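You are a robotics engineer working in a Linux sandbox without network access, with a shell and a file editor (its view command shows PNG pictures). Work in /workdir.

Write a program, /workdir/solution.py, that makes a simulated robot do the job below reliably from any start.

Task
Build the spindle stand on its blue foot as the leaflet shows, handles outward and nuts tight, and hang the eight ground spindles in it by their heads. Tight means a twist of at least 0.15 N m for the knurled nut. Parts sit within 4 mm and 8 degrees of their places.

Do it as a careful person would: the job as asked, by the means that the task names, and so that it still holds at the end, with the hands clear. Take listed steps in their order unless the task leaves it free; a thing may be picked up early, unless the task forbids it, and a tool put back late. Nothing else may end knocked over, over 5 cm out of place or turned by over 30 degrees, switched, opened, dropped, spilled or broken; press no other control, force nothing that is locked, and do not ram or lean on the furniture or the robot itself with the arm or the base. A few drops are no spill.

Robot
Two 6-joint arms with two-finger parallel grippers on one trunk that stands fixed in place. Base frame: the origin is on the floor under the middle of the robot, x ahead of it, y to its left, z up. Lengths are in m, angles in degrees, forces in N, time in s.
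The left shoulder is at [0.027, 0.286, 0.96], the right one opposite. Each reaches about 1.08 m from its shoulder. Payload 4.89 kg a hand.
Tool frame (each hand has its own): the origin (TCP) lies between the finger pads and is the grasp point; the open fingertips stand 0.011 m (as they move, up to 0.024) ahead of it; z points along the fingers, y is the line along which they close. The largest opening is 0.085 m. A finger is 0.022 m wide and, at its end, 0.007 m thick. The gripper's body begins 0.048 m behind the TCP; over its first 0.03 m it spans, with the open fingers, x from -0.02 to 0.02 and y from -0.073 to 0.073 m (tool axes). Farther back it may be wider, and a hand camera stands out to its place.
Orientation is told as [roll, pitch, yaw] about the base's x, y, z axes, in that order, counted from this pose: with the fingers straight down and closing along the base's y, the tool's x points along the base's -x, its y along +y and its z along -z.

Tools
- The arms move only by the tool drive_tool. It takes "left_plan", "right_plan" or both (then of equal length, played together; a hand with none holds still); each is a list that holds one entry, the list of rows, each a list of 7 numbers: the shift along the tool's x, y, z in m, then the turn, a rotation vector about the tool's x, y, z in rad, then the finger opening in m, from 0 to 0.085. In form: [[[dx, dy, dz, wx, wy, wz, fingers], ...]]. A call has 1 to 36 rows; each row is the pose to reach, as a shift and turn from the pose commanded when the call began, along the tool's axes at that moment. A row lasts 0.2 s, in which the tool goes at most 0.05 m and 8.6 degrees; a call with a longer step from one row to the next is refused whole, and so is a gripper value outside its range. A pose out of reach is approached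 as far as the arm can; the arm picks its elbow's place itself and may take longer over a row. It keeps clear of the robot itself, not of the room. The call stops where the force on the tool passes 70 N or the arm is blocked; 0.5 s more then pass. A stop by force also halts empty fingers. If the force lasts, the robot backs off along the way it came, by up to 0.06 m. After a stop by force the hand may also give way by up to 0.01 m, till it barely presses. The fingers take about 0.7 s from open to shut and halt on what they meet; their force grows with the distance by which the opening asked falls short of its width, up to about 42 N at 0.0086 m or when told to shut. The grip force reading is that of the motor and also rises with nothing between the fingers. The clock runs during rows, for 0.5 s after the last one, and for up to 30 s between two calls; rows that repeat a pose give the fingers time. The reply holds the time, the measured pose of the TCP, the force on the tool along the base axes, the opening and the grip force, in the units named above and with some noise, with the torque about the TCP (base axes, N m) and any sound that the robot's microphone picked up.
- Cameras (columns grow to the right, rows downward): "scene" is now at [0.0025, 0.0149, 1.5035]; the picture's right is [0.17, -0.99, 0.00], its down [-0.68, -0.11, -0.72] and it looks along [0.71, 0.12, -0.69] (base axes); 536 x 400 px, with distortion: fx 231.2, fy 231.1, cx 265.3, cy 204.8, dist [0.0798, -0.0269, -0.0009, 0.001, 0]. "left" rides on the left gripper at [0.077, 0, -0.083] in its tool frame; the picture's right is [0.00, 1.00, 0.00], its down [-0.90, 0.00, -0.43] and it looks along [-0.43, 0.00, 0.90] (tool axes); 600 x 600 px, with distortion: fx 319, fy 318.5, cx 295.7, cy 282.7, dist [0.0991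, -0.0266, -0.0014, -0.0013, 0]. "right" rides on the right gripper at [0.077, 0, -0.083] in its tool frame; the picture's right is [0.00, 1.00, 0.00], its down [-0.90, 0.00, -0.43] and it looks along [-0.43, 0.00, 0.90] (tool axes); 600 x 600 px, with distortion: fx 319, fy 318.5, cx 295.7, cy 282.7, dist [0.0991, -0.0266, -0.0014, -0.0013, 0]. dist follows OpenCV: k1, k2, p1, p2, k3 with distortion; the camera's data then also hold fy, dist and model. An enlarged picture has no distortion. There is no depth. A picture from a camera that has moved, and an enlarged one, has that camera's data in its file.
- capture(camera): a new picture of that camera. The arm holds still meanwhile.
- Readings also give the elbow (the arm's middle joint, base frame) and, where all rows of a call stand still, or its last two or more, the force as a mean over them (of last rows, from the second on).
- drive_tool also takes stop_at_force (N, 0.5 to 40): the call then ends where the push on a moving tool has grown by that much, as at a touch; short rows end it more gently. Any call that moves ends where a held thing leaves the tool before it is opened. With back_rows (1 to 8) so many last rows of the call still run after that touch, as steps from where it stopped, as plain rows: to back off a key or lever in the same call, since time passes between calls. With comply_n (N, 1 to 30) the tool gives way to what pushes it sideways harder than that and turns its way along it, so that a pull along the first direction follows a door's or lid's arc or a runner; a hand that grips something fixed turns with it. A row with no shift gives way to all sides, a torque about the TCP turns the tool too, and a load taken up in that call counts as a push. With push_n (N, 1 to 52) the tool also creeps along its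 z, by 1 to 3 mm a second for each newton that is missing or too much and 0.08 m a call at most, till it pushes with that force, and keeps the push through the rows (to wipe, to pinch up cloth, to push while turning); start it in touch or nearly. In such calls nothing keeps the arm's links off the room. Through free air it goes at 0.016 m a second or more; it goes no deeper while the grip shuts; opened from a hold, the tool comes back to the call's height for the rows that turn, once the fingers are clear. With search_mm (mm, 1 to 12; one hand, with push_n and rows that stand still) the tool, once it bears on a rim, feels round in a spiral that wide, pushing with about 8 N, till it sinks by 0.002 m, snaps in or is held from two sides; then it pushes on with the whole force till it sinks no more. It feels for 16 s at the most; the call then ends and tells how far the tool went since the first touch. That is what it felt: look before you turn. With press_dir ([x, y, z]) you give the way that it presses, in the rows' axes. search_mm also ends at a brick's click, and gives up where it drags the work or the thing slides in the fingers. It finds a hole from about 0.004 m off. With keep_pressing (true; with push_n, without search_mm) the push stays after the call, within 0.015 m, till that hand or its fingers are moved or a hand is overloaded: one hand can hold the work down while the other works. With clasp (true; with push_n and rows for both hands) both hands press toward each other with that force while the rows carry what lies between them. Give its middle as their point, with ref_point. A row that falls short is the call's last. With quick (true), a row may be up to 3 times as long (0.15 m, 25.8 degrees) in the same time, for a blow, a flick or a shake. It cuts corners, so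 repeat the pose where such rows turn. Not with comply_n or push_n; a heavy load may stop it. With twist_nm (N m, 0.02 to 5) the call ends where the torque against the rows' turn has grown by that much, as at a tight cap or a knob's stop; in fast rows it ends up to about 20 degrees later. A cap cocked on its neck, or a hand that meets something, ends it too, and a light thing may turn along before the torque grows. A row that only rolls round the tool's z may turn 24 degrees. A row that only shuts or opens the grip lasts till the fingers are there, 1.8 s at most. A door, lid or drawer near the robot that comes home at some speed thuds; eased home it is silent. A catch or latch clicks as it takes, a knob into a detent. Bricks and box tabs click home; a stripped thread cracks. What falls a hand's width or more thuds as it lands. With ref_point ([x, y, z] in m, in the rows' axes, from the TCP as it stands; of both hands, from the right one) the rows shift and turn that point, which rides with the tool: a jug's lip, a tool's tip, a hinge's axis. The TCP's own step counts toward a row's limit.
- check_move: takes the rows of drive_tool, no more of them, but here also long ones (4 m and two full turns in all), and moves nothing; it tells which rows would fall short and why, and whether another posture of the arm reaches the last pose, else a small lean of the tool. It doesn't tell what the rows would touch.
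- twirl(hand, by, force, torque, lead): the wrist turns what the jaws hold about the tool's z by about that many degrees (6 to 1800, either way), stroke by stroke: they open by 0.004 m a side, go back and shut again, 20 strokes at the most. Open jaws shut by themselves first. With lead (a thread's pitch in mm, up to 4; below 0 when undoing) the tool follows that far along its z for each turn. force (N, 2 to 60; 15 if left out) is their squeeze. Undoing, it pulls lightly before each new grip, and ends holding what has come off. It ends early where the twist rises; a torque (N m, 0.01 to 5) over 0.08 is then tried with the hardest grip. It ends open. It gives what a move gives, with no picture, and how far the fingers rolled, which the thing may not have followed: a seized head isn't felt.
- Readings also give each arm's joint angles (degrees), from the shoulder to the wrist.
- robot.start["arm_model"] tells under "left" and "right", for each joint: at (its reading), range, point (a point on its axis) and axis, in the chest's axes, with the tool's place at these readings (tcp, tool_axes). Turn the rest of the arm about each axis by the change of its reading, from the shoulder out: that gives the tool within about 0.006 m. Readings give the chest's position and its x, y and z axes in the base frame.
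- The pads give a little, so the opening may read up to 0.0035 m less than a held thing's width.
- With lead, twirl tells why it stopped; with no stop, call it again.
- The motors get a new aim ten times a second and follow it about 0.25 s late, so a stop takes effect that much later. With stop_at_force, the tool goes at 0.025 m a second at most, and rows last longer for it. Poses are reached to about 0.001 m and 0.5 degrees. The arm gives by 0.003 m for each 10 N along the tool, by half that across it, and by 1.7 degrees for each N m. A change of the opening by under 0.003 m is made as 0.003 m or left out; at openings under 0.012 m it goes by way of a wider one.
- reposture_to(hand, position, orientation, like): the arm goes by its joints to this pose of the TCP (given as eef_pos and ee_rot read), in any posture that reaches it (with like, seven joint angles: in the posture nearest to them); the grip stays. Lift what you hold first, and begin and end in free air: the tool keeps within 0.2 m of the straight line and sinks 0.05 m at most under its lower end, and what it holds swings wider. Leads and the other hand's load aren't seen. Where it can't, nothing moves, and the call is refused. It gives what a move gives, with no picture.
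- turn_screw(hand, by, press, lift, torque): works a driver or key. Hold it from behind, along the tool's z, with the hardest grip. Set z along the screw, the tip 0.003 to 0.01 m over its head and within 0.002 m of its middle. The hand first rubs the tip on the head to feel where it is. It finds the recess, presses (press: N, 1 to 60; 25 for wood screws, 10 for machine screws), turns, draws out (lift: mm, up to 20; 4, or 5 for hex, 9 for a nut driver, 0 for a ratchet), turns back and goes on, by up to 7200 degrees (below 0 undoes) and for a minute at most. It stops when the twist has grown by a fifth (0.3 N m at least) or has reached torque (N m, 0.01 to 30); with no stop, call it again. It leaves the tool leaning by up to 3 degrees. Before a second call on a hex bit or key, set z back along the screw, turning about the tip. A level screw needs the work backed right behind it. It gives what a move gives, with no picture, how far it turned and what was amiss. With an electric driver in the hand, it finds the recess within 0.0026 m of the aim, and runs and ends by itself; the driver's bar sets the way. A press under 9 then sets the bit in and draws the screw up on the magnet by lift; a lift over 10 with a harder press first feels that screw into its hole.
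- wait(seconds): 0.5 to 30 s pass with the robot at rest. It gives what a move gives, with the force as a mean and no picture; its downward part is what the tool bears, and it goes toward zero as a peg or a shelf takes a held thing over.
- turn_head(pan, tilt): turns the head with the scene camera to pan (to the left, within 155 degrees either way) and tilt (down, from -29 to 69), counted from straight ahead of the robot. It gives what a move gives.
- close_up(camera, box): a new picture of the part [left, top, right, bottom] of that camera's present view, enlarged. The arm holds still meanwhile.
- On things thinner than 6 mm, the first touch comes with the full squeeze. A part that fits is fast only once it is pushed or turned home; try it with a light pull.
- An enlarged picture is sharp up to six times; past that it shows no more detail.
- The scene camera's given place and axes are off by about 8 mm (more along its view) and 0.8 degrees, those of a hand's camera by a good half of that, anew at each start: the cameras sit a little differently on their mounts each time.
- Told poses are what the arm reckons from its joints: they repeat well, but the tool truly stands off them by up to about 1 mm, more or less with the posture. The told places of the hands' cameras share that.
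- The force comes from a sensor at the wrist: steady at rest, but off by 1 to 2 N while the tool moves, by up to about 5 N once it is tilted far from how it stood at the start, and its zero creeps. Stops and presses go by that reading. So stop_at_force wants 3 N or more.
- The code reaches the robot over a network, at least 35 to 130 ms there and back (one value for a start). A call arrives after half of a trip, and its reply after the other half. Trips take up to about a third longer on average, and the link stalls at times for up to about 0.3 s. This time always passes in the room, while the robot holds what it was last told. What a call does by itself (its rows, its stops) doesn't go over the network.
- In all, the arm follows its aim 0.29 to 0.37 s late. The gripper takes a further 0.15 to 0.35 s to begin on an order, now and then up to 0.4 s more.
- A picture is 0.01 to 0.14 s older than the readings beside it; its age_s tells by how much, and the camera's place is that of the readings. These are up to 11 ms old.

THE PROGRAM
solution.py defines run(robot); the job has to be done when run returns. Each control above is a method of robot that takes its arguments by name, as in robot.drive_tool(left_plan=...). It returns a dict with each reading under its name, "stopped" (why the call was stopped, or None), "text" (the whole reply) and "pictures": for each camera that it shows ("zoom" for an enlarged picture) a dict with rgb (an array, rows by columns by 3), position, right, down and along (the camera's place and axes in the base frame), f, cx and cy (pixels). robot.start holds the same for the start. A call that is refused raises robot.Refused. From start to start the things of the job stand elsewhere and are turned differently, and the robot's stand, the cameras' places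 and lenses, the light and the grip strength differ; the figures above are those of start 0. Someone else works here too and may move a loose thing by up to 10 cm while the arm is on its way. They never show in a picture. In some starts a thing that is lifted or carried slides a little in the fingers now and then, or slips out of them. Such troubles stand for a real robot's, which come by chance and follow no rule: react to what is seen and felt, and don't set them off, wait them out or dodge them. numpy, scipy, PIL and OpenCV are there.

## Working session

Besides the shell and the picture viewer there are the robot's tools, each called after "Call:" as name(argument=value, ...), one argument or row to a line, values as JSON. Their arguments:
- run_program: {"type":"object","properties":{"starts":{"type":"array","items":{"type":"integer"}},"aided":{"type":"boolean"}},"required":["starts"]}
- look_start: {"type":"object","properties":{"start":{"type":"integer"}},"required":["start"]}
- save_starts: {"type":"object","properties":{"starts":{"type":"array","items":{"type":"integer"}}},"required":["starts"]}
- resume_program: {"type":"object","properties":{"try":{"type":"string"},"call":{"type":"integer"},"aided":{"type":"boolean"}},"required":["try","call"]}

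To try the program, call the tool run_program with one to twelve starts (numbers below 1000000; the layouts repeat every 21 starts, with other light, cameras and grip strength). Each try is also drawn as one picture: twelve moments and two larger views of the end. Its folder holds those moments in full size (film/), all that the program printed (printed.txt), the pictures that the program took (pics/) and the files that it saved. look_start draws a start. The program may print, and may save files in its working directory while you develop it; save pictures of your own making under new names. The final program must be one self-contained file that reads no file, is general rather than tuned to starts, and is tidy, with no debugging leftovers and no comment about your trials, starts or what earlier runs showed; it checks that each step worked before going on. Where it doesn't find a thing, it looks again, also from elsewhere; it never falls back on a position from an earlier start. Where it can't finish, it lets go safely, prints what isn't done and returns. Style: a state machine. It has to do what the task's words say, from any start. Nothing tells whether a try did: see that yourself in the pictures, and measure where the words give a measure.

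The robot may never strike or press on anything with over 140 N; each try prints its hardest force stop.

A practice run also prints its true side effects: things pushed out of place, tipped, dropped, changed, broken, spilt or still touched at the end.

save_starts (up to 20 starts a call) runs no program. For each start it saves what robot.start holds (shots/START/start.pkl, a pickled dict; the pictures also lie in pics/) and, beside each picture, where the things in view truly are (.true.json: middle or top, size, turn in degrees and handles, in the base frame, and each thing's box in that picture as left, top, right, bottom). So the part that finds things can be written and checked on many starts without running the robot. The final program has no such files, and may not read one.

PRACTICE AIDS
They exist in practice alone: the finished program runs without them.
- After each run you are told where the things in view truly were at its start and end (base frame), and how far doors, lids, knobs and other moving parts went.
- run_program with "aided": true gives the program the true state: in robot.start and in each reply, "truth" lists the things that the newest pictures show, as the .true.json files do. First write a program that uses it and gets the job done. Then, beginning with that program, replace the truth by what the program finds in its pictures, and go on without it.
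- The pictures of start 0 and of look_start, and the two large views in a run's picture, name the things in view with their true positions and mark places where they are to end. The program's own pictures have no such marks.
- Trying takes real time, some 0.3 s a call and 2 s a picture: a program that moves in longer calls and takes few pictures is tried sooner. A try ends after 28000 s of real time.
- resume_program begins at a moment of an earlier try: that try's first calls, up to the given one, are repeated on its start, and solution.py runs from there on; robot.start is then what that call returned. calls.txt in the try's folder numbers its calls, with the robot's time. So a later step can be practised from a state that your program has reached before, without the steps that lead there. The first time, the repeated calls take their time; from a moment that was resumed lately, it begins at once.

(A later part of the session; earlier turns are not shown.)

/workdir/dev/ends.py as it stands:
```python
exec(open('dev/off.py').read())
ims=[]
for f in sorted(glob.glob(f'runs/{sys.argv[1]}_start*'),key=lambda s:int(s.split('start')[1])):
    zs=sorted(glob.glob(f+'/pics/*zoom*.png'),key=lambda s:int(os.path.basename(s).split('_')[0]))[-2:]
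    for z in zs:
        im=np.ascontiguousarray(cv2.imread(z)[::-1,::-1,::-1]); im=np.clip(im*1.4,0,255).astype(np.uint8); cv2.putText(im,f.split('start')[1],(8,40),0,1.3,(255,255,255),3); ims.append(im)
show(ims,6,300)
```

Call:
run_program(
  starts=[464,465,466,467,468,469,470,471,472],
)

```text
start 464: the program ran to its end; ended at 1982 s after 828 calls; force stops 0; side effects: none; picture: runs/064_start464/film.png
truly, at the start (base frame, m): stand foot middle [0.805, 0.167, 0.757], turned 117.0 degrees; hole plate middle [0.881, 0.471, 0.775], turned -90.0 degrees; lifting handle middle [0.695, 0.621, 0.753], turned 175.0 degrees; lifting handle middle [0.726, 0.401, 0.754], turned -90.0 degrees; stand leg middle [0.794, -0.057, 0.83], turned -93.0 degrees; stand leg middle [0.792, -0.116, 0.83], turned -93.0 degrees; stand leg middle [0.789, -0.176, 0.83], turned -93.0 degrees; stand leg middle [0.786, -0.236, 0.83], turned -93.0 degrees; ground spindle middle [0.915, -0.04, 0.772], turned -93.0 degrees; ground spindle middle [0.914, -0.072, 0.772], turned -93.0 degrees; ground spindle middle [0.912, -0.104, 0.772], turned -93.0 degrees; ground spindle middle [0.911, -0.136, 0.772], turned -93.0 degrees; ground spindle middle [0.909, -0.168, 0.772], turned -93.0 degrees; ground spindle middle [0.908, -0.2, 0.772], turned -93.0 degrees; ground spindle middle [0.906, -0.232, 0.772], turned -93.0 degrees; ground spindle middle [0.905, -0.264, 0.772], turned -93.0 degrees
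truly, at the end (base frame, m): stand foot middle [0.741, 0.162, 0.757], turned 90.0 degrees; hole plate middle [0.74, 0.162, 0.877], turned -90.0 degrees; lifting handle middle [0.739, 0.272, 0.884], turned 90.0 degrees; lifting handle middle [0.741, 0.052, 0.884], turned -90.0 degrees; stand leg middle [0.79, 0.257, 0.824], turned -1.0 degrees; stand leg middle [0.69, 0.257, 0.824], turned -1.0 degrees; stand leg middle [0.691, 0.067, 0.824], turned -92.0 degrees; ground spindle middle [0.762, 0.217, 0.836], turned -6.0 degrees; ground spindle middle [0.763, 0.18, 0.836], turned -7.0 degrees; ground spindle middle [0.762, 0.144, 0.836], turned -6.0 degrees; ground spindle middle [0.763, 0.108, 0.836], turned -8.0 degrees; ground spindle middle [0.718, 0.217, 0.836], turned -9.0 degrees; ground spindle middle [0.717, 0.18, 0.836], turned 6.0 degrees; ground spindle middle [0.718, 0.144, 0.836], turned 7.0 degrees; ground spindle middle [0.719, 0.108, 0.836], turned -7.0 degrees; knurled nut middle [0.79, 0.257, 0.897], turned -125.0 degrees

start 465: the program ran to its end; ended at 1863 s after 770 calls; force stops 0; side effects: none; picture: runs/064_start465/film.png
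truly, at the start (base frame, m): stand foot middle [0.75, 0.158, 0.757], turned 154.0 degrees; hole plate middle [0.885, 0.483, 0.775], turned -92.0 degrees; lifting handle middle [0.71, 0.598, 0.754], turned 57.0 degrees; lifting handle middle [0.735, 0.383, 0.754], turned 123.0 degrees; stand leg middle [0.715, -0.04, 0.83], turned -90.0 degrees; stand leg middle [0.715, -0.1, 0.83], turned -90.0 degrees; stand leg middle [0.715, -0.16, 0.83], turned -90.0 degrees; stand leg middle [0.715, -0.22, 0.83], turned -90.0 degrees; ground spindle middle [0.835, -0.018, 0.772], turned -90.0 degrees; ground spindle middle [0.835, -0.05, 0.772], turned -90.0 degrees; ground spindle middle [0.835, -0.082, 0.772], turned -90.0 degrees; ground spindle middle [0.835, -0.114, 0.772], turned -90.0 degrees; ground spindle middle [0.835, -0.146, 0.772], turned -90.0 degrees; ground spindle middle [0.835, -0.178, 0.772], turned -90.0 degrees; ground spindle middle [0.835, -0.21, 0.772], turned -90.0 degrees; ground spindle middle [0.835, -0.242, 0.772], turned -90.0 degrees
truly, at the end (base frame, m): stand foot middle [0.721, 0.168, 0.757], turned 91.0 degrees; hole plate middle [0.722, 0.167, 0.877], turned -89.0 degrees; lifting handle middle [0.723, 0.057, 0.884], turned -89.0 degrees; lifting handle middle [0.718, 0.278, 0.884], turned 91.0 degrees; stand leg middle [0.77, 0.263, 0.824], turned 0.0 degrees; stand leg middle [0.773, 0.074, 0.824], turned 0.0 degrees; stand leg middle [0.67, 0.262, 0.824], turned 0.0 degrees; stand leg middle [0.673, 0.071, 0.824], turned -91.0 degrees; ground spindle middle [0.743, 0.221, 0.836], turned 6.0 degrees; ground spindle middle [0.744, 0.186, 0.836], turned 9.0 degrees; ground spindle middle [0.744, 0.15, 0.836], turned 3.0 degrees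; ground spindle middle [0.745, 0.113, 0.836], turned 7.0 degrees; ground spindle middle [0.699, 0.22, 0.836], turned 1.0 degrees; ground spindle middle [0.7, 0.184, 0.836], turned 6.0 degrees; ground spindle middle [0.7, 0.149, 0.836], turned 2.0 degrees; ground spindle middle [0.701, 0.113, 0.836], turned 2.0 degrees

start 466: the program ran to its end; ended at 2185 s after 917 calls; force stops 0; side effects: none; picture: runs/064_start466/film.png
truly, at the start (base frame, m): stand foot middle [0.828, 0.169, 0.757], turned 28.0 degrees; hole plate middle [0.957, 0.514, 0.775], turned -89.0 degrees; lifting handle middle [0.777, 0.53, 0.754], turned -90.0 degrees; lifting handle middle [0.804, 0.44, 0.754], turned -89.0 degrees; stand leg middle [0.779, -0.046, 0.83], turned -98.0 degrees; stand leg middle [0.77, -0.105, 0.83], turned -98.0 degrees; stand leg middle [0.761, -0.165, 0.83], turned -98.0 degrees; stand leg middle [0.752, -0.224, 0.83], turned -98.0 degrees; ground spindle middle [0.9, -0.042, 0.772], turned -98.0 degrees; ground spindle middle [0.896, -0.073, 0.772], turned -98.0 degrees; ground spindle middle [0.891, -0.105, 0.772], turned -98.0 degrees; ground spindle middle [0.886, -0.137, 0.772], turned -98.0 degrees; ground spindle middle [0.882, -0.168, 0.772], turned -98.0 degrees; ground spindle middle [0.877, -0.2, 0.772], turned -98.0 degrees; ground spindle middle [0.872, -0.232, 0.772], turned -98.0 degrees; ground spindle middle [0.868, -0.263, 0.772], turned -98.0 degrees
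truly, at the end (base frame, m): stand foot middle [0.741, 0.197, 0.757], turned 90.0 degrees; hole plate middle [0.741, 0.197, 0.877], turned -90.0 degrees; lifting handle middle [0.742, 0.308, 0.884], turned 90.0 degrees; lifting handle middle [0.741, 0.087, 0.884], turned -90.0 degrees; stand leg middle [0.791, 0.292, 0.824], turned -92.0 degrees; stand leg middle [0.692, 0.292, 0.824], turned -1.0 degrees; stand leg middle [0.691, 0.102, 0.824], turned -92.0 degrees; ground spindle middle [0.764, 0.252, 0.836], turned 0.0 degrees; ground spindle middle [0.764, 0.215, 0.836], turned 1.0 degrees; ground spindle middle [0.764, 0.179, 0.836], turned -6.0 degrees; ground spindle middle [0.764, 0.143, 0.836], turned -1.0 degrees; ground spindle middle [0.72, 0.251, 0.836], turned 1.0 degrees; ground spindle middle [0.72, 0.216, 0.836], turned -1.0 degrees; ground spindle middle [0.72, 0.179, 0.836], turned 5.0 degrees; ground spindle middle [0.719, 0.144, 0.836], turned 0.0 degrees; knurled nut middle [0.791, 0.292, 0.897], turned 156.0 degrees
SEAT_LEG: the left arm was stopped: stopped in row 17 (left hand): the held thing left the tool; the commanded pose is now the measured one
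PICK_UP_LEG: the leg has left the hand

start 467: the program ran to its end; ended at 2138 s after 934 calls; force stops 0; side effects: none; picture: runs/064_start467/film.png
truly, at the start (base frame, m): stand foot middle [0.824, 0.244, 0.757], turned 16.0 degrees; hole plate middle [0.894, 0.516, 0.775], turned -94.0 degrees; lifting handle middle [0.667, 0.63, 0.753], turned -6.0 degrees; lifting handle middle [0.787, 0.509, 0.754], turned 177.0 degrees; stand leg middle [0.765, 0.01, 0.83], turned -90.0 degrees; stand leg middle [0.765, -0.05, 0.83], turned -90.0 degrees; stand leg middle [0.765, -0.11, 0.83], turned -90.0 degrees; stand leg middle [0.765, -0.17, 0.83], turned -90.0 degrees; ground spindle middle [0.885, 0.032, 0.772], turned -90.0 degrees; ground spindle middle [0.885, 0.0, 0.772], turned -90.0 degrees; ground spindle middle [0.885, -0.032, 0.772], turned -90.0 degrees; ground spindle middle [0.885, -0.064, 0.772], turned -90.0 degrees; ground spindle middle [0.885, -0.096, 0.772], turned -90.0 degrees; ground spindle middle [0.885, -0.128, 0.772], turned -90.0 degrees; ground spindle middle [0.885, -0.16, 0.772], turned -90.0 degrees; ground spindle middle [0.885, -0.192, 0.772], turned -90.0 degrees
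truly, at the end (base frame, m): stand foot middle [0.748, 0.22, 0.757], turned 90.0 degrees; hole plate middle [0.747, 0.22, 0.877], turned -90.0 degrees; lifting handle middle [0.748, 0.33, 0.884], turned 90.0 degrees; lifting handle middle [0.747, 0.109, 0.884], turned -91.0 degrees; stand leg middle [0.798, 0.315, 0.824], turned -1.0 degrees; stand leg middle [0.699, 0.315, 0.824], turned -1.0 degrees; stand leg middle [0.697, 0.125, 0.824], turned -92.0 degrees; ground spindle middle [0.77, 0.274, 0.836], turned 5.0 degrees; ground spindle middle [0.77, 0.238, 0.836], turned 6.0 degrees; ground spindle middle [0.77, 0.201, 0.836], turned 2.0 degrees; ground spindle middle [0.77, 0.165, 0.836], turned 6.0 degrees; ground spindle middle [0.726, 0.274, 0.836], turned 1.0 degrees; ground spindle middle [0.726, 0.238, 0.836], turned 0.0 degrees; ground spindle middle [0.726, 0.201, 0.836], turned 1.0 degrees; ground spindle middle [0.726, 0.166, 0.836], turned 2.0 degrees; knurled nut middle [0.798, 0.315, 0.897], turned 45.0 degrees
FETCH_HANDLE: there is no way to take hold of the handle
FETCH_HANDLE: there is no way to take hold of the handle
FETCH_HANDLE: the fingers could not take hold
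TURN_NUT: the nut has left the hand

start 468: the program ran to its end; ended at 2088 s after 915 calls; force stops 0; side effects: none; picture: runs/064_start468/film.png
truly, at the start (base frame, m): stand foot middle [0.696, 0.176, 0.757], turned 176.0 degrees; hole plate middle [0.787, 0.529, 0.775], turned -88.0 degrees; lifting handle middle [0.675, 0.611, 0.754], turned 36.0 degrees; lifting handle middle [0.637, 0.37, 0.752], turned 7.0 degrees; stand leg middle [0.709, 0.005, 0.83], turned -92.0 degrees; stand leg middle [0.708, -0.055, 0.83], turned -92.0 degrees; stand leg middle [0.706, -0.115, 0.83], turned -92.0 degrees; stand leg middle [0.704, -0.175, 0.83], turned -92.0 degrees; ground spindle middle [0.83, 0.024, 0.772], turned -92.0 degrees; ground spindle middle [0.829, -0.008, 0.772], turned -92.0 degrees; ground spindle middle [0.828, -0.04, 0.772], turned -92.0 degrees; ground spindle middle [0.827, -0.072, 0.772], turned -92.0 degrees; ground spindle middle [0.826, -0.104, 0.772], turned -92.0 degrees; ground spindle middle [0.826, -0.136, 0.772], turned -92.0 degrees; ground spindle middle [0.825, -0.168, 0.772], turned -92.0 degrees; ground spindle middle [0.824, -0.2, 0.772], turned -92.0 degrees
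truly, at the end (base frame, m): stand foot middle [0.697, 0.196, 0.757], turned 90.0 degrees; hole plate middle [0.696, 0.196, 0.877], turned -90.0 degrees; lifting handle middle [0.696, 0.086, 0.884], turned -90.0 degrees; lifting handle middle [0.697, 0.307, 0.884], turned 90.0 degrees; stand leg middle [0.747, 0.291, 0.824], turned -1.0 degrees; stand leg middle [0.647, 0.291, 0.824], turned -1.0 degrees; stand leg middle [0.647, 0.102, 0.824], turned -92.0 degrees; ground spindle middle [0.719, 0.25, 0.836], turned 10.0 degrees; ground spindle middle [0.718, 0.215, 0.836], turned 8.0 degrees; ground spindle middle [0.719, 0.178, 0.836], turned 6.0 degrees; ground spindle middle [0.719, 0.142, 0.836], turned 6.0 degrees; ground spindle middle [0.675, 0.251, 0.836], turned 8.0 degrees; ground spindle middle [0.674, 0.215, 0.836], turned 5.0 degrees; ground spindle middle [0.674, 0.179, 0.836], turned 6.0 degrees; ground spindle middle [0.674, 0.143, 0.836], turned 6.0 degrees; knurled nut middle [0.747, 0.291, 0.897], turned -74.0 degrees
FETCH_NUT: the left arm was stopped: stopped in row 7 (left hand): the held thing left the tool; the commanded pose is now the measured one
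FETCH_NUT: the nut is no longer where it was

start 469: the program ran to its end; ended at 1962 s after 817 calls; force stops 0; side effects: none; picture: runs/064_start469/film.png
truly, at the start (base frame, m): stand foot middle [0.878, 0.189, 0.757], turned -93.0 degrees; hole plate middle [0.9, 0.506, 0.775], turned -95.0 degrees; lifting handle middle [0.738, 0.618, 0.754], turned 49.0 degrees; lifting handle middle [0.727, 0.38, 0.754], turned -16.0 degrees; stand leg middle [0.759, -0.032, 0.83], turned -83.0 degrees; stand leg middle [0.766, -0.091, 0.83], turned -83.0 degrees; stand leg middle [0.773, -0.151, 0.83], turned -83.0 degrees; stand leg middle [0.78, -0.21, 0.83], turned -83.0 degrees; ground spindle middle [0.875, 0.004, 0.772], turned -83.0 degrees; ground spindle middle [0.879, -0.027, 0.772], turned -83.0 degrees; ground spindle middle [0.883, -0.059, 0.772], turned -83.0 degrees; ground spindle middle [0.887, -0.091, 0.772], turned -83.0 degrees; ground spindle middle [0.89, -0.123, 0.772], turned -83.0 degrees; ground spindle middle [0.894, -0.155, 0.772], turned -83.0 degrees; ground spindle middle [0.898, -0.186, 0.772], turned -83.0 degrees; ground spindle middle [0.902, -0.218, 0.772], turned -83.0 degrees
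truly, at the end (base frame, m): stand foot middle [0.746, 0.181, 0.757], turned -90.0 degrees; hole plate middle [0.746, 0.18, 0.877], turned -90.0 degrees; lifting handle middle [0.746, 0.07, 0.884], turned -90.0 degrees; lifting handle middle [0.746, 0.291, 0.884], turned 90.0 degrees; stand leg middle [0.795, 0.276, 0.824], turned 0.0 degrees; stand leg middle [0.696, 0.275, 0.824], turned 0.0 degrees; stand leg middle [0.696, 0.086, 0.824], turned -91.0 degrees; ground spindle middle [0.768, 0.234, 0.836], turned 1.0 degrees; ground spindle middle [0.769, 0.198, 0.836], turned 7.0 degrees; ground spindle middle [0.768, 0.163, 0.836], turned 5.0 degrees; ground spindle middle [0.768, 0.127, 0.836], turned 8.0 degrees; ground spindle middle [0.724, 0.234, 0.836], turned 6.0 degrees; ground spindle middle [0.724, 0.199, 0.836], turned 0.0 degrees; ground spindle middle [0.725, 0.162, 0.836], turned 3.0 degrees; ground spindle middle [0.725, 0.126, 0.836], turned 4.0 degrees; knurled nut middle [0.795, 0.276, 0.897], turned -153.0 degrees

start 470: the program ran to its end; ended at 2112 s after 962 calls; force stops 0; side effects: none; picture: runs/064_start470/film.png
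truly, at the start (base frame, m): stand foot middle [0.832, 0.227, 0.757], turned -160.0 degrees; hole plate middle [0.9, 0.572, 0.775], turned -86.0 degrees; lifting handle middle [0.716, 0.672, 0.754], turned 88.0 degrees; lifting handle middle [0.75, 0.491, 0.754], turned -86.0 degrees; stand leg middle [0.765, 0.01, 0.83], turned -90.0 degrees; stand leg middle [0.765, -0.05, 0.83], turned -90.0 degrees; stand leg middle [0.765, -0.11, 0.83], turned -90.0 degrees; stand leg middle [0.765, -0.17, 0.83], turned -90.0 degrees; ground spindle middle [0.885, 0.032, 0.772], turned -90.0 degrees; ground spindle middle [0.885, 0.0, 0.772], turned -90.0 degrees; ground spindle middle [0.885, -0.032, 0.772], turned -90.0 degrees; ground spindle middle [0.885, -0.064, 0.772], turned -90.0 degrees; ground spindle middle [0.885, -0.096, 0.772], turned -90.0 degrees; ground spindle middle [0.885, -0.128, 0.772], turned -90.0 degrees; ground spindle middle [0.885, -0.16, 0.772], turned -90.0 degrees; ground spindle middle [0.885, -0.192, 0.772], turned -90.0 degrees
truly, at the end (base frame, m): stand foot middle [0.749, 0.232, 0.757], turned -90.0 degrees; hole plate middle [0.749, 0.232, 0.877], turned -90.0 degrees; lifting handle middle [0.749, 0.121, 0.884], turned -90.0 degrees; lifting handle middle [0.748, 0.342, 0.884], turned 90.0 degrees; stand leg middle [0.799, 0.327, 0.824], turned -1.0 degrees; stand leg middle [0.699, 0.327, 0.824], turned 0.0 degrees; stand leg middle [0.699, 0.137, 0.824], turned -92.0 degrees; ground spindle middle [0.772, 0.286, 0.836], turned 4.0 degrees; ground spindle middle [0.772, 0.25, 0.836], turned 5.0 degrees; ground spindle middle [0.771, 0.214, 0.836], turned 9.0 degrees; ground spindle middle [0.771, 0.178, 0.836], turned 7.0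 degrees; ground spindle middle [0.728, 0.285, 0.836], turned 0.0 degrees; ground spindle middle [0.727, 0.25, 0.836], turned 2.0 degrees; ground spindle middle [0.728, 0.214, 0.836], turned 1.0 degrees; ground spindle middle [0.727, 0.178, 0.836], turned -2.0 degrees; knurled nut middle [0.799, 0.327, 0.897], turned -58.0 degrees
FETCH_HANDLE: the handle is no longer where it was
SEAT_HANDLE: the left arm was stopped: stopped in row 4 (left hand): the held thing left the tool; the commanded pose is now the measured one
SET_NUT: the left arm was stopped: stopped in row 5 (left hand): the held thing left the tool; the commanded pose is now the measured one
TURN_NUT: the nut has left the hand

start 471: the program ran to its end; ended at 1983 s after 879 calls; force stops 0; side effects: none; picture: runs/064_start471/film.png
truly, at the start (base frame, m): stand foot middle [0.744, 0.143, 0.757], turned 6.0 degrees; hole plate middle [0.85, 0.442, 0.775], turned -86.0 degrees; lifting handle middle [0.699, 0.466, 0.754], turned 76.0 degrees; lifting handle middle [0.7, 0.361, 0.754], turned -86.0 degrees; stand leg middle [0.727, -0.079, 0.83], turned -82.0 degrees; stand leg middle [0.735, -0.138, 0.83], turned -82.0 degrees; stand leg middle [0.744, -0.197, 0.83], turned -82.0 degrees; stand leg middle [0.752, -0.257, 0.83], turned -82.0 degrees; ground spindle middle [0.843, -0.04, 0.772], turned -82.0 degrees; ground spindle middle [0.847, -0.071, 0.772], turned -82.0 degrees; ground spindle middle [0.852, -0.103, 0.772], turned -82.0 degrees; ground spindle middle [0.856, -0.135, 0.772], turned -82.0 degrees; ground spindle middle [0.861, -0.166, 0.772], turned -82.0 degrees; ground spindle middle [0.865, -0.198, 0.772], turned -82.0 degrees; ground spindle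 middle [0.87, -0.23, 0.772], turned -82.0 degrees; ground spindle middle [0.874, -0.261, 0.772], turned -82.0 degrees
truly, at the end (base frame, m): stand foot middle [0.741, 0.139, 0.757], turned 90.0 degrees; hole plate middle [0.741, 0.139, 0.877], turned -90.0 degrees; lifting handle middle [0.742, 0.029, 0.884], turned -90.0 degrees; lifting handle middle [0.741, 0.25, 0.884], turned 91.0 degrees; stand leg middle [0.791, 0.234, 0.824], turned -1.0 degrees; stand leg middle [0.791, 0.044, 0.824], turned -2.0 degrees; stand leg middle [0.691, 0.234, 0.824], turned -1.0 degrees; stand leg middle [0.691, 0.044, 0.824], turned -91.0 degrees; ground spindle middle [0.762, 0.193, 0.836], turned 6.0 degrees; ground spindle middle [0.763, 0.158, 0.836], turned 7.0 degrees; ground spindle middle [0.764, 0.121, 0.836], turned 11.0 degrees; ground spindle middle [0.764, 0.086, 0.836], turned 8.0 degrees; ground spindle middle [0.718, 0.192, 0.836], turned 5.0 degrees; ground spindle middle [0.719, 0.156, 0.836], turned 7.0 degrees; ground spindle middle [0.719, 0.122, 0.836], turned 8.0 degrees; ground spindle middle [0.72, 0.084, 0.836], turned 7.0 degrees

start 472: the program ran to its end; ended at 2078 s after 901 calls; force stops 0; side effects: none; picture: runs/064_start472/film.png
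truly, at the start (base frame, m): stand foot middle [0.755, 0.131, 0.757], turned -87.0 degrees; hole plate middle [0.824, 0.461, 0.775], turned -88.0 degrees; lifting handle middle [0.614, 0.505, 0.754], turned 143.0 degrees; lifting handle middle [0.671, 0.351, 0.754], turned -82.0 degrees; stand leg middle [0.663, -0.093, 0.83], turned -93.0 degrees; stand leg middle [0.659, -0.153, 0.83], turned -93.0 degrees; stand leg middle [0.656, -0.213, 0.83], turned -93.0 degrees; stand leg middle [0.653, -0.273, 0.83], turned -93.0 degrees; ground spindle middle [0.784, -0.077, 0.772], turned -93.0 degrees; ground spindle middle [0.782, -0.109, 0.772], turned -93.0 degrees; ground spindle middle [0.78, -0.141, 0.772], turned -93.0 degrees; ground spindle middle [0.779, -0.173, 0.772], turned -93.0 degrees; ground spindle middle [0.777, -0.205, 0.772], turned -93.0 degrees; ground spindle middle [0.775, -0.237, 0.772], turned -93.0 degrees; ground spindle middle [0.774, -0.269, 0.772], turned -93.0 degrees; ground spindle middle [0.772, -0.301, 0.772], turned -93.0 degrees
truly, at the end (base frame, m): stand foot middle [0.663, 0.138, 0.757], turned -82.0 degrees; hole plate middle [0.663, 0.137, 0.877], turned -82.0 degrees; lifting handle middle [0.678, 0.028, 0.884], turned -82.0 degrees; lifting handle middle [0.647, 0.247, 0.884], turned 98.0 degrees; stand leg middle [0.698, 0.239, 0.824], turned 7.0 degrees; stand leg middle [0.725, 0.051, 0.824], turned 6.0 degrees; stand leg middle [0.6, 0.225, 0.824], turned 8.0 degrees; stand leg middle [0.627, 0.037, 0.824], turned -83.0 degrees; ground spindle middle [0.677, 0.194, 0.836], turned 7.0 degrees; ground spindle middle [0.682, 0.159, 0.836], turned 13.0 degrees; ground spindle middle [0.687, 0.122, 0.836], turned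 8.0 degrees; ground spindle middle [0.692, 0.086, 0.836], turned 8.0 degrees; ground spindle middle [0.634, 0.187, 0.836], turned 8.0 degrees; ground spindle middle [0.639, 0.152, 0.836], turned 8.0 degrees; ground spindle middle [0.644, 0.116, 0.836], turned 8.0 degrees; ground spindle middle [0.649, 0.081, 0.836], turned 8.0 degrees
FETCH_NUT: the nut is no longer where it was
SET_NUT: the stand is no longer where it was
SET_NUT: the stand is no longer where it was
SET_NUT: the stand is no longer where it was
```

```bash
cd /workdir && cmp solution.py final_063.py && echo same && python3 dev/ends.py 064 && for d in runs/064_start*; do echo "== $d"; cat $d/printed.txt; done
```

```text
same
== runs/064_start464
== runs/064_start465
== runs/064_start466
SEAT_LEG: the left arm was stopped: stopped in row 17 (left hand): the held thing left the tool; the commanded pose is now the measured one
PICK_UP_LEG: the leg has left the hand
== runs/064_start467
FETCH_HANDLE: there is no way to take hold of the handle
FETCH_HANDLE: there is no way to take hold of the handle
FETCH_HANDLE: the fingers could not take hold
TURN_NUT: the nut has left the hand
== runs/064_start468
FETCH_NUT: the left arm was stopped: stopped in row 7 (left hand): the held thing left the tool; the commanded pose is now the measured one
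FETCH_NUT: the nut is no longer where it was
== runs/064_start469
== runs/064_start470
FETCH_HANDLE: the handle is no longer where it was
SEAT_HANDLE: the left arm was stopped: stopped in row 4 (left hand): the held thing left the tool; the commanded pose is now the measured one
SET_NUT: the left arm was stopped: stopped in row 5 (left hand): the held thing left the tool; the commanded pose is now the measured one
TURN_NUT: the nut has left the hand
== runs/064_start471
== runs/064_start472
FETCH_NUT: the nut is no longer where it was
SET_NUT: the stand is no longer where it was
SET_NUT: the stand is no longer where it was
SET_NUT: the stand is no longer where it was
```

View /workdir/pics/m.png

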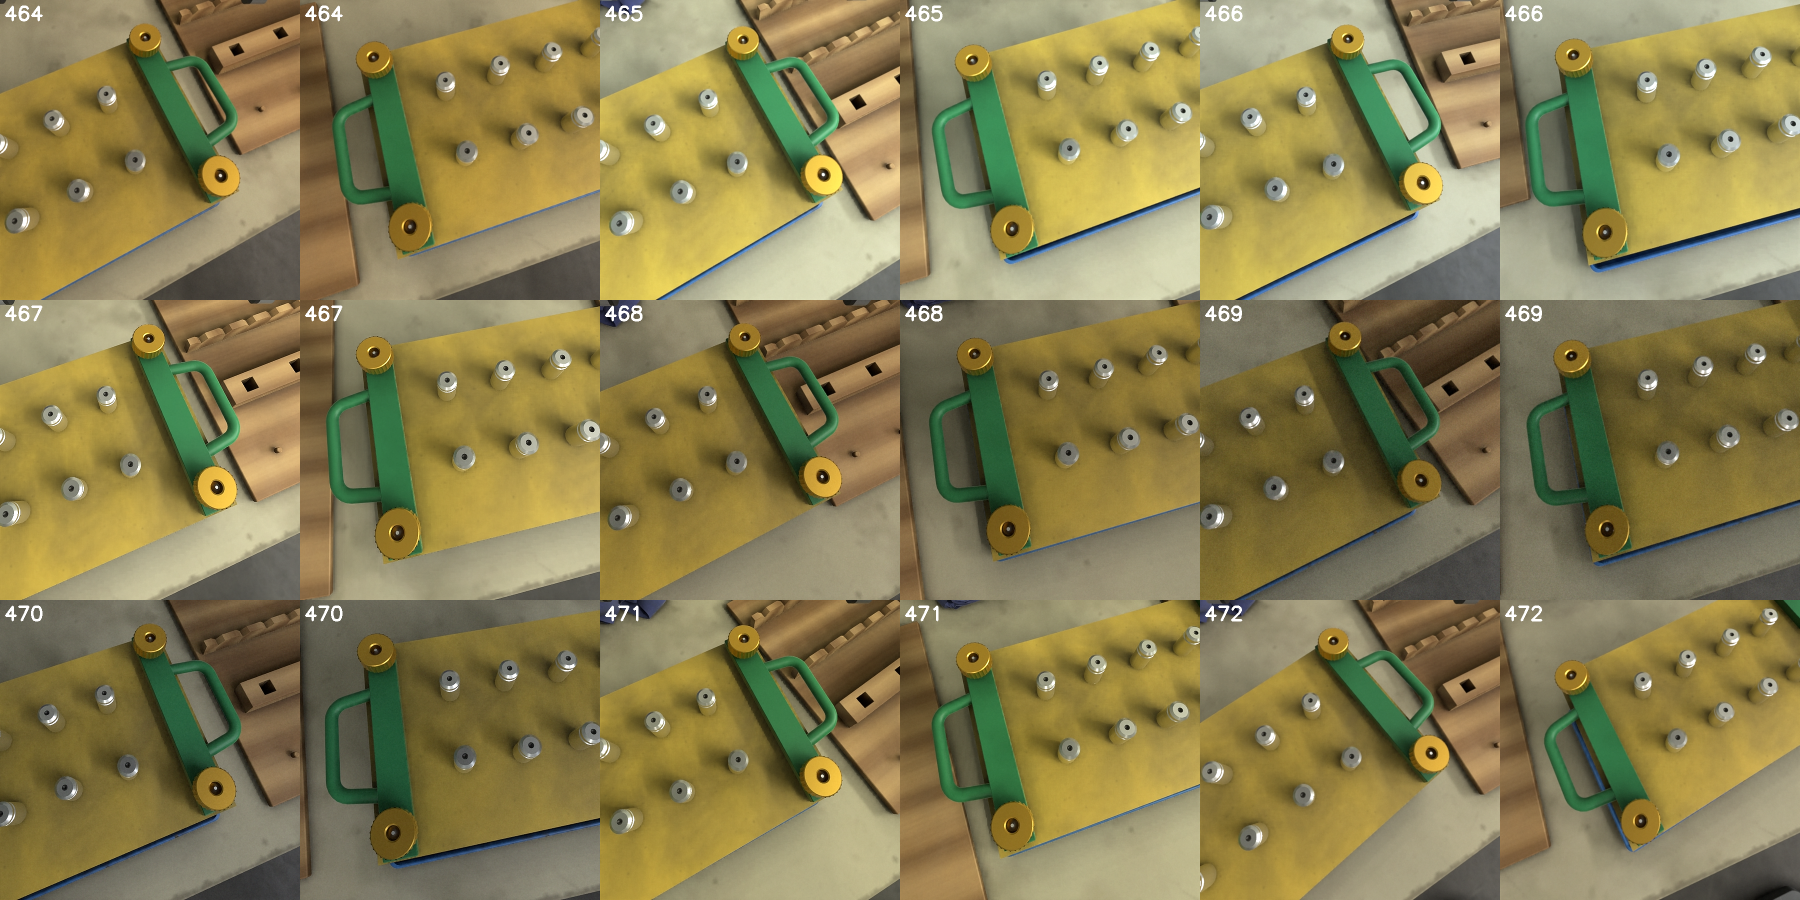

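View /workdir/runs/064_start472/film.png

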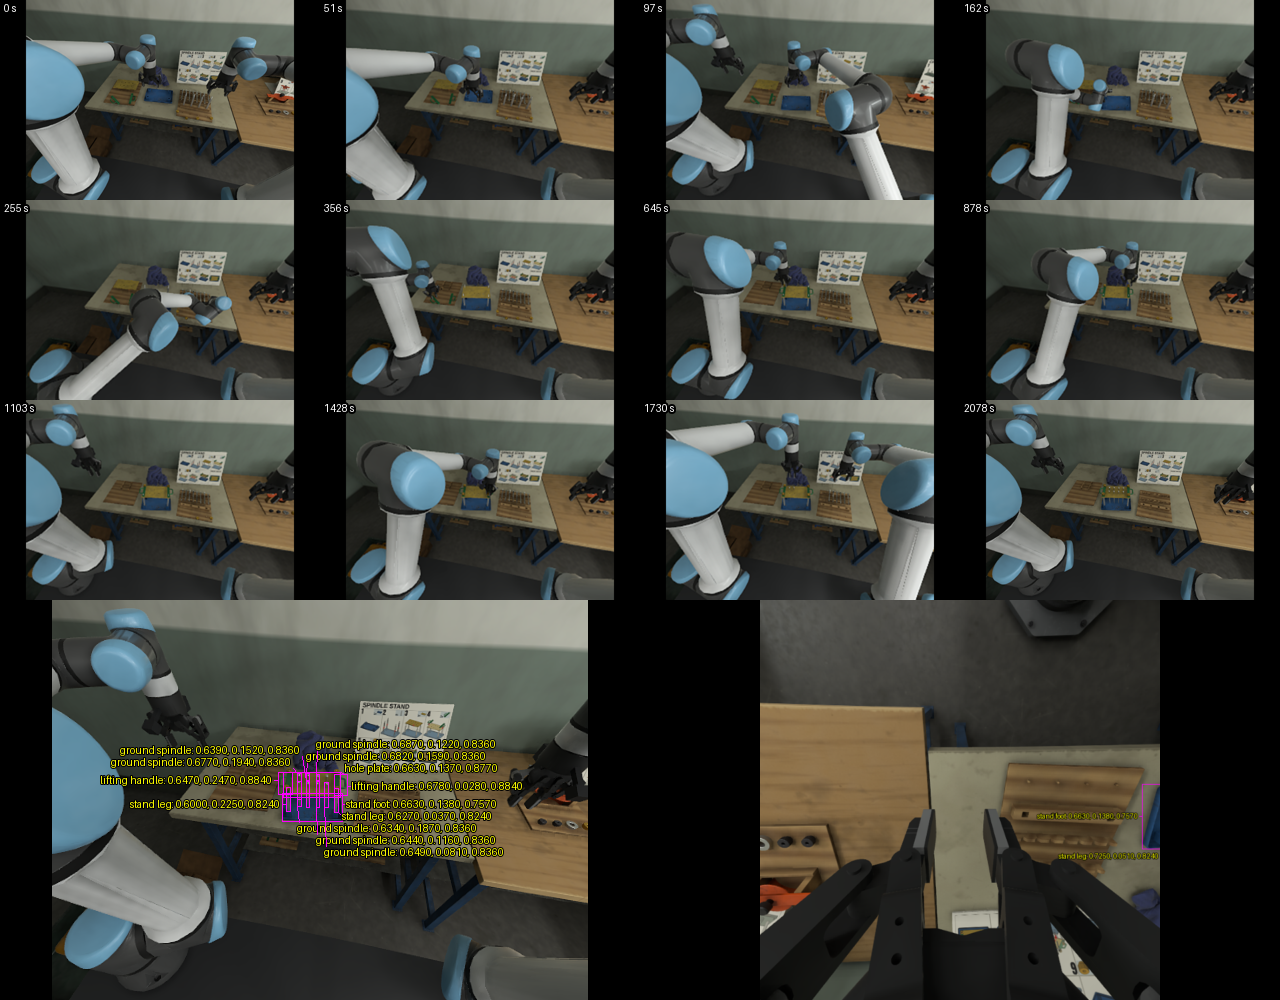

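```bash
cd /workdir && grep -n "no longer where it was" solution.py; ls runs/064_start472; wc -l runs/064_start472/calls.txt; grep -n "twirl" runs/064_start472/calls.txt | cut -c1-220 | head -80
```

```text
1295:            raise Setback("the stand is no longer where it was")
1344:        raise Setback(f"the {name} is no longer where it was")
1744:        raise Setback("the foot is no longer where it was")
1830:        raise Setback("the rack is no longer where it was")
1865:        raise Setback("the leg is no longer where it was")
1908:        raise Setback("the socket is no longer where it was")
2048:        raise Setback("the plate is no longer where it was")
2091:        raise Setback("the plate is no longer where it was")
2111:        raise Setback("the stand is no longer where it was")
2221:        raise Setback("the handle is no longer where it was")
2697:    raise Setback("the rack is no longer where it was")
2825:            raise Setback("the stand is no longer where it was")
calls.txt
film
film.png
pics
printed.txt
solution.py
901 runs/064_start472/calls.txt
310:310 544.5 s twirl
311:311 609.8 s twirl
312:312 645.0 s twirl
415:415 878.2 s twirl
416:416 943.8 s twirl
417:417 979.2 s twirl
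539:539 1253.9 s twirl
540:540 1319.2 s twirl
541:541 1354.7 s twirl
586:586 1495.5 s twirl
587:587 1560.3 s twirl
588:588 1595.9 s twirl
```

```bash
cd /workdir && cat dev/clean.py | head -60; grep -n "^def set_nut\|^def tighten_nut\|^def check_stand\|^def locate_stand\|^def review_stand\|^def confirm" solution.py
```

```text
"""offline helpers for runs of the clean file (pictures and camera data only)"""
exec(open('/workdir/dev/off.py').read())
import json
_start=with_pics('058_start420',recs('058_start420')[0][3])
def _cam_in_tool(side):
    pic=_start['pictures'][side]
    tool=Pose(_start[side+'_eef_pos'],Rotation.from_euler('xyz',_start[side+'_ee_rot'],degrees=True).as_matrix()@FINGERS_DOWN)
    return tool.inverse()@View(pic).told
def cview(folder,n,side,mount=np.zeros(6),gains=1.0,width=0.085):
    f=f'/workdir/runs/{folder}/pics/{n:03d}_{side}'
    pic=json.load(open(f+'.json')); pic['rgb']=cv2.imread(f+'.png')[:,:,::-1]
    for k in ('position','right','down','along'): pic[k]=np.array(pic[k])
    tool=View(pic).told@_cam_in_tool(side).inverse()
    return View(pic,mount,gains,tool,width)
def cbench(folder,stand,rack,cal,side='right'):
    b=Bench(FakeRobot('058_start420')); a=getattr(b,side)
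    b.stand=stand; b.rack=rack; b.front=rack.p[0]-0.17
    vs=[cview(folder,n,side) for n in cal]
    b.balance(a,vs[1],stand)
    vs=[cview(folder,n,side,gains=a.gains) for n in cal]
    ps=[b.foot_in(v,stand.p,0.3) for v in vs]
    ok=[k for k,p in enumerate(ps) if p is not None]
    a.mount,foot,mis=calibrate([vs[k] for k in ok],[ps[k] for k in ok],foot_with([]))
    a.top=foot.p[2]-FOOT_HEIGHT; b.other(a).top=a.top; b.stand=Pose(foot.p,about(Z,wrap(foot.yaw+90,180)-90))
    b.rack=Pose(at_height(rack.p,a.top+BOARD_HEIGHT),rack.R)
    print('cal',a.mount,a.gains,foot.p,foot.yaw,mis)
    return b
2587:def set_nut(bench, held, corner):
2657:def tighten_nut(bench, corner):
2856:def locate_stand(bench, arm):
2917:def review_stand(bench, arm):
```

```bash
cd /workdir && sed -n 1270,1300p solution.py; echo ...; sed -n 2560,2690p solution.py; echo ...; sed -n 2850,2935p solution.py
```

```text
    def calibrate(self, arm):
        """Find how the arm's camera truly sits on it, from views of the foot; returns the foot's pose."""
        arm.mount, views, poses = np.zeros(6), [], []
        for lean, turn, roll in ((0, 0, 90), (0, 0, 0), (0, 0, -90), (35, -25, -30), (45, 0, 0), (35, 25, 30)):
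            if self.vantage(arm, self.stand.p, 0.25, lean, turn, roll) is None:
                continue
            view = self.view(arm, self.stand.p, 0.25, lean=lean, turn=turn, roll=roll)
            foot = self.foot_in(view, self.stand.p, 0.3)
            if foot is not None:
                views.append(view)
                poses.append(foot)
        if len(views) < 4:
            raise Setback("too few pictures showed the foot")
        mount, foot, misfit = calibrate(views, poses, foot_with([]))
        if misfit > 0.0009:
            raise Setback("the foot did not stay in one place")
        self.balance(arm, views[1], foot)
        arm.mount, arm.top = mount, foot.p[2] - FOOT_HEIGHT
        return Pose(foot.p, about(Z, foot.yaw))

    def follow_plate(self, view, reach=0.006):
        """Measure the stand again by the plate that lies on it."""
        guess, shape = self.stand @ Pose(PLATE_TOP * Z), plate_with(self.handles_on, self.spindles_in)
        plate, share = follow([view], shape, guess, reach, 1, leeway(0.002, 0.002, yaw=0.4))
        if share < 0.4:
            raise Setback("the stand is no longer where it was")
        self.stand = plate @ Pose(-PLATE_TOP * Z)

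    # -- the rack

    def find_rack(self):
...

def fetch_nut(bench, nut):
    """Take an upright nut from above with the left hand; returns its pose in the hand."""
    arm, grasp = bench.left, screwing_grasp(bench, nut)
    bench.go(arm, grasp.shifted(0.03 * Z), NUT_OPENING)
    seen = sight(arm.look_at([nut.p], 50), nut_shape, nut, Z, "nut")
    take(arm, grasp.shifted(seen.p - nut.p), 0.03, NUT_WIDTH)
    held = arm.pose.inverse() @ Pose(seen.p, arm.pose.R @ FINGERS_DOWN)
    lift(arm, 0.03 * Z, "nut")
    carry_inward(bench, arm)
    return held


def nut_seat(stand, corner):
    """The pose of a nut that is screwed home."""
    return stand @ Pose(CORNERS[corner] + (HANDLE_TOP + COLLAR_END) * Z)


def nut_on_stud(view, seat):
    """How high over its seat a picture shows a nut on the stud, or None."""
    fits = [follow([view], nut_shape, seat.shifted(height * Z), 0, 0, leeway(0.0005, 0.0005, 0.002))
            for height in np.arange(0, 0.0121, 0.003)]
    nut, share = max(fits, key=lambda fit: fit[1])
    face = sample(view.smooth(1), view.project(nut(circle(KNURL_HALF * Z, 0.0075, 24).points)))
    return nut.p[2] - seat.p[2] if share > 0.55 and is_brass(face).mean() > 0.6 else None


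def set_nut(bench, held, corner):
    """Bring the nut in the hand in over the plate's middle line, lower it onto a stud, and keep hold of it."""
    arm = bench.left

    def seat():
        return nut_seat(bench.stand, corner).p

    def hand_over(height):
        return Pose(seat() + height * Z, about(Z, arm.bearing(seat()))) @ held.inverse()

    def threaded():
        return ((arm.pose @ held).p - seat())[2] < stud - 0.005

    stud = STUD_TIP - HANDLE_TOP
    inside = np.clip(bench.stand.inverse()(arm.pose.p)[0], -0.06, 0.06) * X
    bench.go(arm, hand_over(stud + 0.022).shifted(bench.stand.R @ (inside - CORNERS[corner])))
    arm.move(hand_over(stud + 0.015), LOADED_SHIFT)
    for _ in range(4):
        check_hold(arm, NUT_WIDTH, "nut")
        bench.follow_plate(arm.look())
        nut = arm.pose @ held
        nut = refine([arm.look_at([nut.p], 50)], nut_shape, nut, leeway(0.001, 0.0005))
        held = arm.pose.inverse() @ nut
        arm.settle(hand_over(stud + 0.002), held.p, within=0.0003)
        arm.shift(-(stud + 0.002) * Z, step=0.003, stop_at_force=5)
        if not threaded():
            arm.feel(5, 0.002)
        if threaded():
            return
        arm.move(hand_over(stud + 0.015), step=0.01)
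    raise Setback("the nut would not go over the stud")


def regrip_nut(bench, corner):
    """Take hold of a nut that is on its stud already; returns how high over its seat it is."""
    arm, seat = bench.left, nut_seat(bench.stand, corner)
    grasp = Pose(seat.p + NUT_UNDER_TOOL * Z, tool_axes(arm.bearing(seat.p)))
    bench.go(arm, grasp.shifted(0.04 * Z), NUT_OPENING)
    bench.follow_plate(arm.look())
    moved = nut_seat(bench.stand, corner)
    height = nut_on_stud(arm.look_at([moved.p], 50), moved)
    if height is None:
        raise Setback("there is no nut on the stud")
    take(arm, grasp.shifted(moved.p - seat.p + height * Z), 0.025, NUT_WIDTH)
    return height


def run_down(arm):
    """Twirl the nut in the hand down its stud until the twist rises, and rise from it."""
    for _ in range(3):
        if arm.link.call("twirl", hand=arm.side, by=1800, force=25, torque=SNUG, lead=1)["stopped"]:
            break
    arm.opening = arm.width
    arm.shift(0.04 * Z)


def pull_tight(arm):
    """Twist the nut in the hand in slow strokes, firmly unless the fingers slip; returns whether it is tight."""
    start = arm.pose
    stroke = [start @ Pose(np.zeros(3), about(Z, 1.5 * (row + 1))) for row in range(MOST_ROWS)]
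    for torque in (FIRM, FIRM, TIGHT, TIGHT, TIGHT):
        stopped = arm.play(stroke, twist_nm=torque)
        if stopped and "torque grew" in stopped:
            return True
        arm.grip(NUT_OPENING)
        arm.move(start)
        arm.grip(0)
    return False


def tighten_nut(bench, corner):
    """Screw a nut down its stud until it is tight."""
    arm = bench.left
    if not holds(arm, NUT_WIDTH):
        regrip_nut(bench, corner)
    for _ in range(3):
        run_down(arm)
        if regrip_nut(bench, corner) < 0.0025 and pull_tight(arm):
            arm.grip(NUT_OPENING)
            arm.shift(0.04 * Z)
            return
    raise Setback("the nut is not tight")


# ---------------------------------------------------------------- step 6: the spindles


def head_face(eye):
    """The end face of a spindle's head, with its dark centre hole."""
    return joined([circle(SPINDLE_LENGTH * Z, 0.0045, 24), circle(SPINDLE_LENGTH * Z, 0.0015, 16, 1)])


def tip_shape(eye):
    """A spindle's lower end, seen steeply from above."""
    rim = circle(0.0012 * Z, 0.004, 40)
    return joined([rim[rim.across @ unit(level(eye)) > 0.1], rod_outline(eye, 0.004, 0.002, 0.03, 6)])


def find_spindles(bench):
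    """Take stock of the spindles in their slots; one that has been put back must lie the right way round."""
    def score(steel, bed):
        slides = np.outer(np.arange(-0.008, 0.009, 0.002), Z)
        return silhouette([steel], SPINDLE.marks, bed(slides), bed(slides + Z)).max()

...
    plate, score = find_flat([view], is_yellow, [(0.0, 0.0, 0.085, 0.064)], middle, 0.2, 0.004,
                             bench.stand.yaw + np.arange(-90, 90, 3), 0.012)
    plate, share = follow([view], shape, plate, 0.027, 3, leeway(0.002, 0.002, yaw=1))
    return plate @ Pose(-PLATE_TOP * Z) if score > 0.5 and share > 0.42 else None


def locate_stand(bench, arm):
    """Find the stand again, wherever it has got to, and see whether the plate lies on it."""
    for view in bench.views(arm, bench.stand(0.06 * Z), 0.33, FROM_THE_FRONT + FROM_ALL_ROUND):
        stand = stand_by_plate(bench, view) if len(bench.legs_in) == len(CORNERS) else None
        if stand is not None:
            bench.stand, bench.plate_on = stand, True
            return
        foot = None if bench.plate_on else bench.foot_in(view, bench.stand.p, 0.3)
        if foot is not None:
            bench.stand = Pose(at_height(foot.p, bench.stand.p[2]), about(Z, foot.yaw))
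            return
    if bench.plate_on and not bench.handles_on:
        bench.plate_on = False
        raise Setback("the plate no longer lies on the legs")
    raise Setback("the stand was not found")


def sits(views, shape, place):
    """Whether the pictures show a part in its place."""
    pose, share = follow(views, shape, place, 0, 0, leeway(0.0005, 0.0005, 0.002))
    return share > 0.55 and norm(pose.p - place.p) < 0.0035


def review_legs(bench, arm):
    """Take stock of the legs that stand in their sockets."""
    views = [bench.view(arm, bench.stand(0.06 * Z), 0.3, lean=lean, turn=turn) for lean, turn in ((20, -25), (35, 25))]
    bench.legs_in = [k for k in range(len(CORNERS)) if sits(views, leg_shape, bench.stand @ leg_place(k))]


def parts_at_end(bench, view, end):
    """The parts that a picture shows in their places at one end of the plate."""
    plate = bench.stand @ Pose(PLATE_TOP * Z)
    plate = follow([view], plate_with(bench.handles_on, bench.spindles_in), plate, 0.005, 0, leeway(0.002, 0.002))[0]
    stand = plate @ Pose(-PLATE_TOP * Z)
    marks = handle_place(stand, end)([[x, y, z] for x, z in ((-0.005, 0), (0.005, 0), (0.0335, -0.003))
                                      for y in np.linspace(-0.02, 0.02, 7)])
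    green = is_green(sample(view.image, view.project(marks))).mean()
    found = {("handle", end)} if green > (0.5 if end in bench.handles_on else 0.85) else set()
    found |= {("nut", k) for k, corner in enumerate(CORNERS)
              if corner[0] * end > 0 and nut_on_stud(view, nut_seat(stand, k)) is not None}
    return found | {("spindle", k) for k, hole in enumerate(HOLES)
                    if hole[0] * end > 0 and hangs(view, stand(hole + PLATE_TOP * Z))}


def review_top(bench, arm):
    """Take stock of the parts on the plate; one that seems to be missing is looked for from other sides."""
    expected = {*product(["handle"], bench.handles_on), *product(["nut"], bench.nuts_on),
                *product(["spindle"], bench.spindles_in)}
    found = set()
    for lean, turn in ((0, 0), (20, 35), (20, -35)):
        for end in HANDLE_ENDS:
            bench.visit(arm, bench.stand([0.06 * end, 0, PLATE_TOP]), 0.22, lean=lean, turn=turn)
            view = arm.look_at(bench.stand([[x * end, y, HANDLE_TOP] for x in (0, 0.135) for y in (-0.065, 0.065)]))
            found |= parts_at_end(bench, view, end)
        if expected <= found:
            break
    bench.handles_on, bench.nuts_on, bench.spindles_in = (sorted(k for name, k in found if name == kind)
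                                                          for kind in ("handle", "nut", "spindle"))
    bench.nuts_tight = [k for k in bench.nuts_on if k in bench.nuts_tight]


def review_stand(bench, arm):
    """Take stock of the parts that are in their places."""
    locate_stand(bench, arm)
    if bench.plate_on:
        review_top(bench, arm)
    elif len(bench.legs_in) < len(CORNERS):
        review_legs(bench, arm)


# ---------------------------------------------------------------- the state machine

MOST_SETBACKS, MOST_TURNINGS = 7, 4


class State(Enum):
    SURVEY = auto()
    PLACE_FOOT = auto()
    CALIBRATE_RIGHT = auto()
    FETCH_LEG = auto()
```

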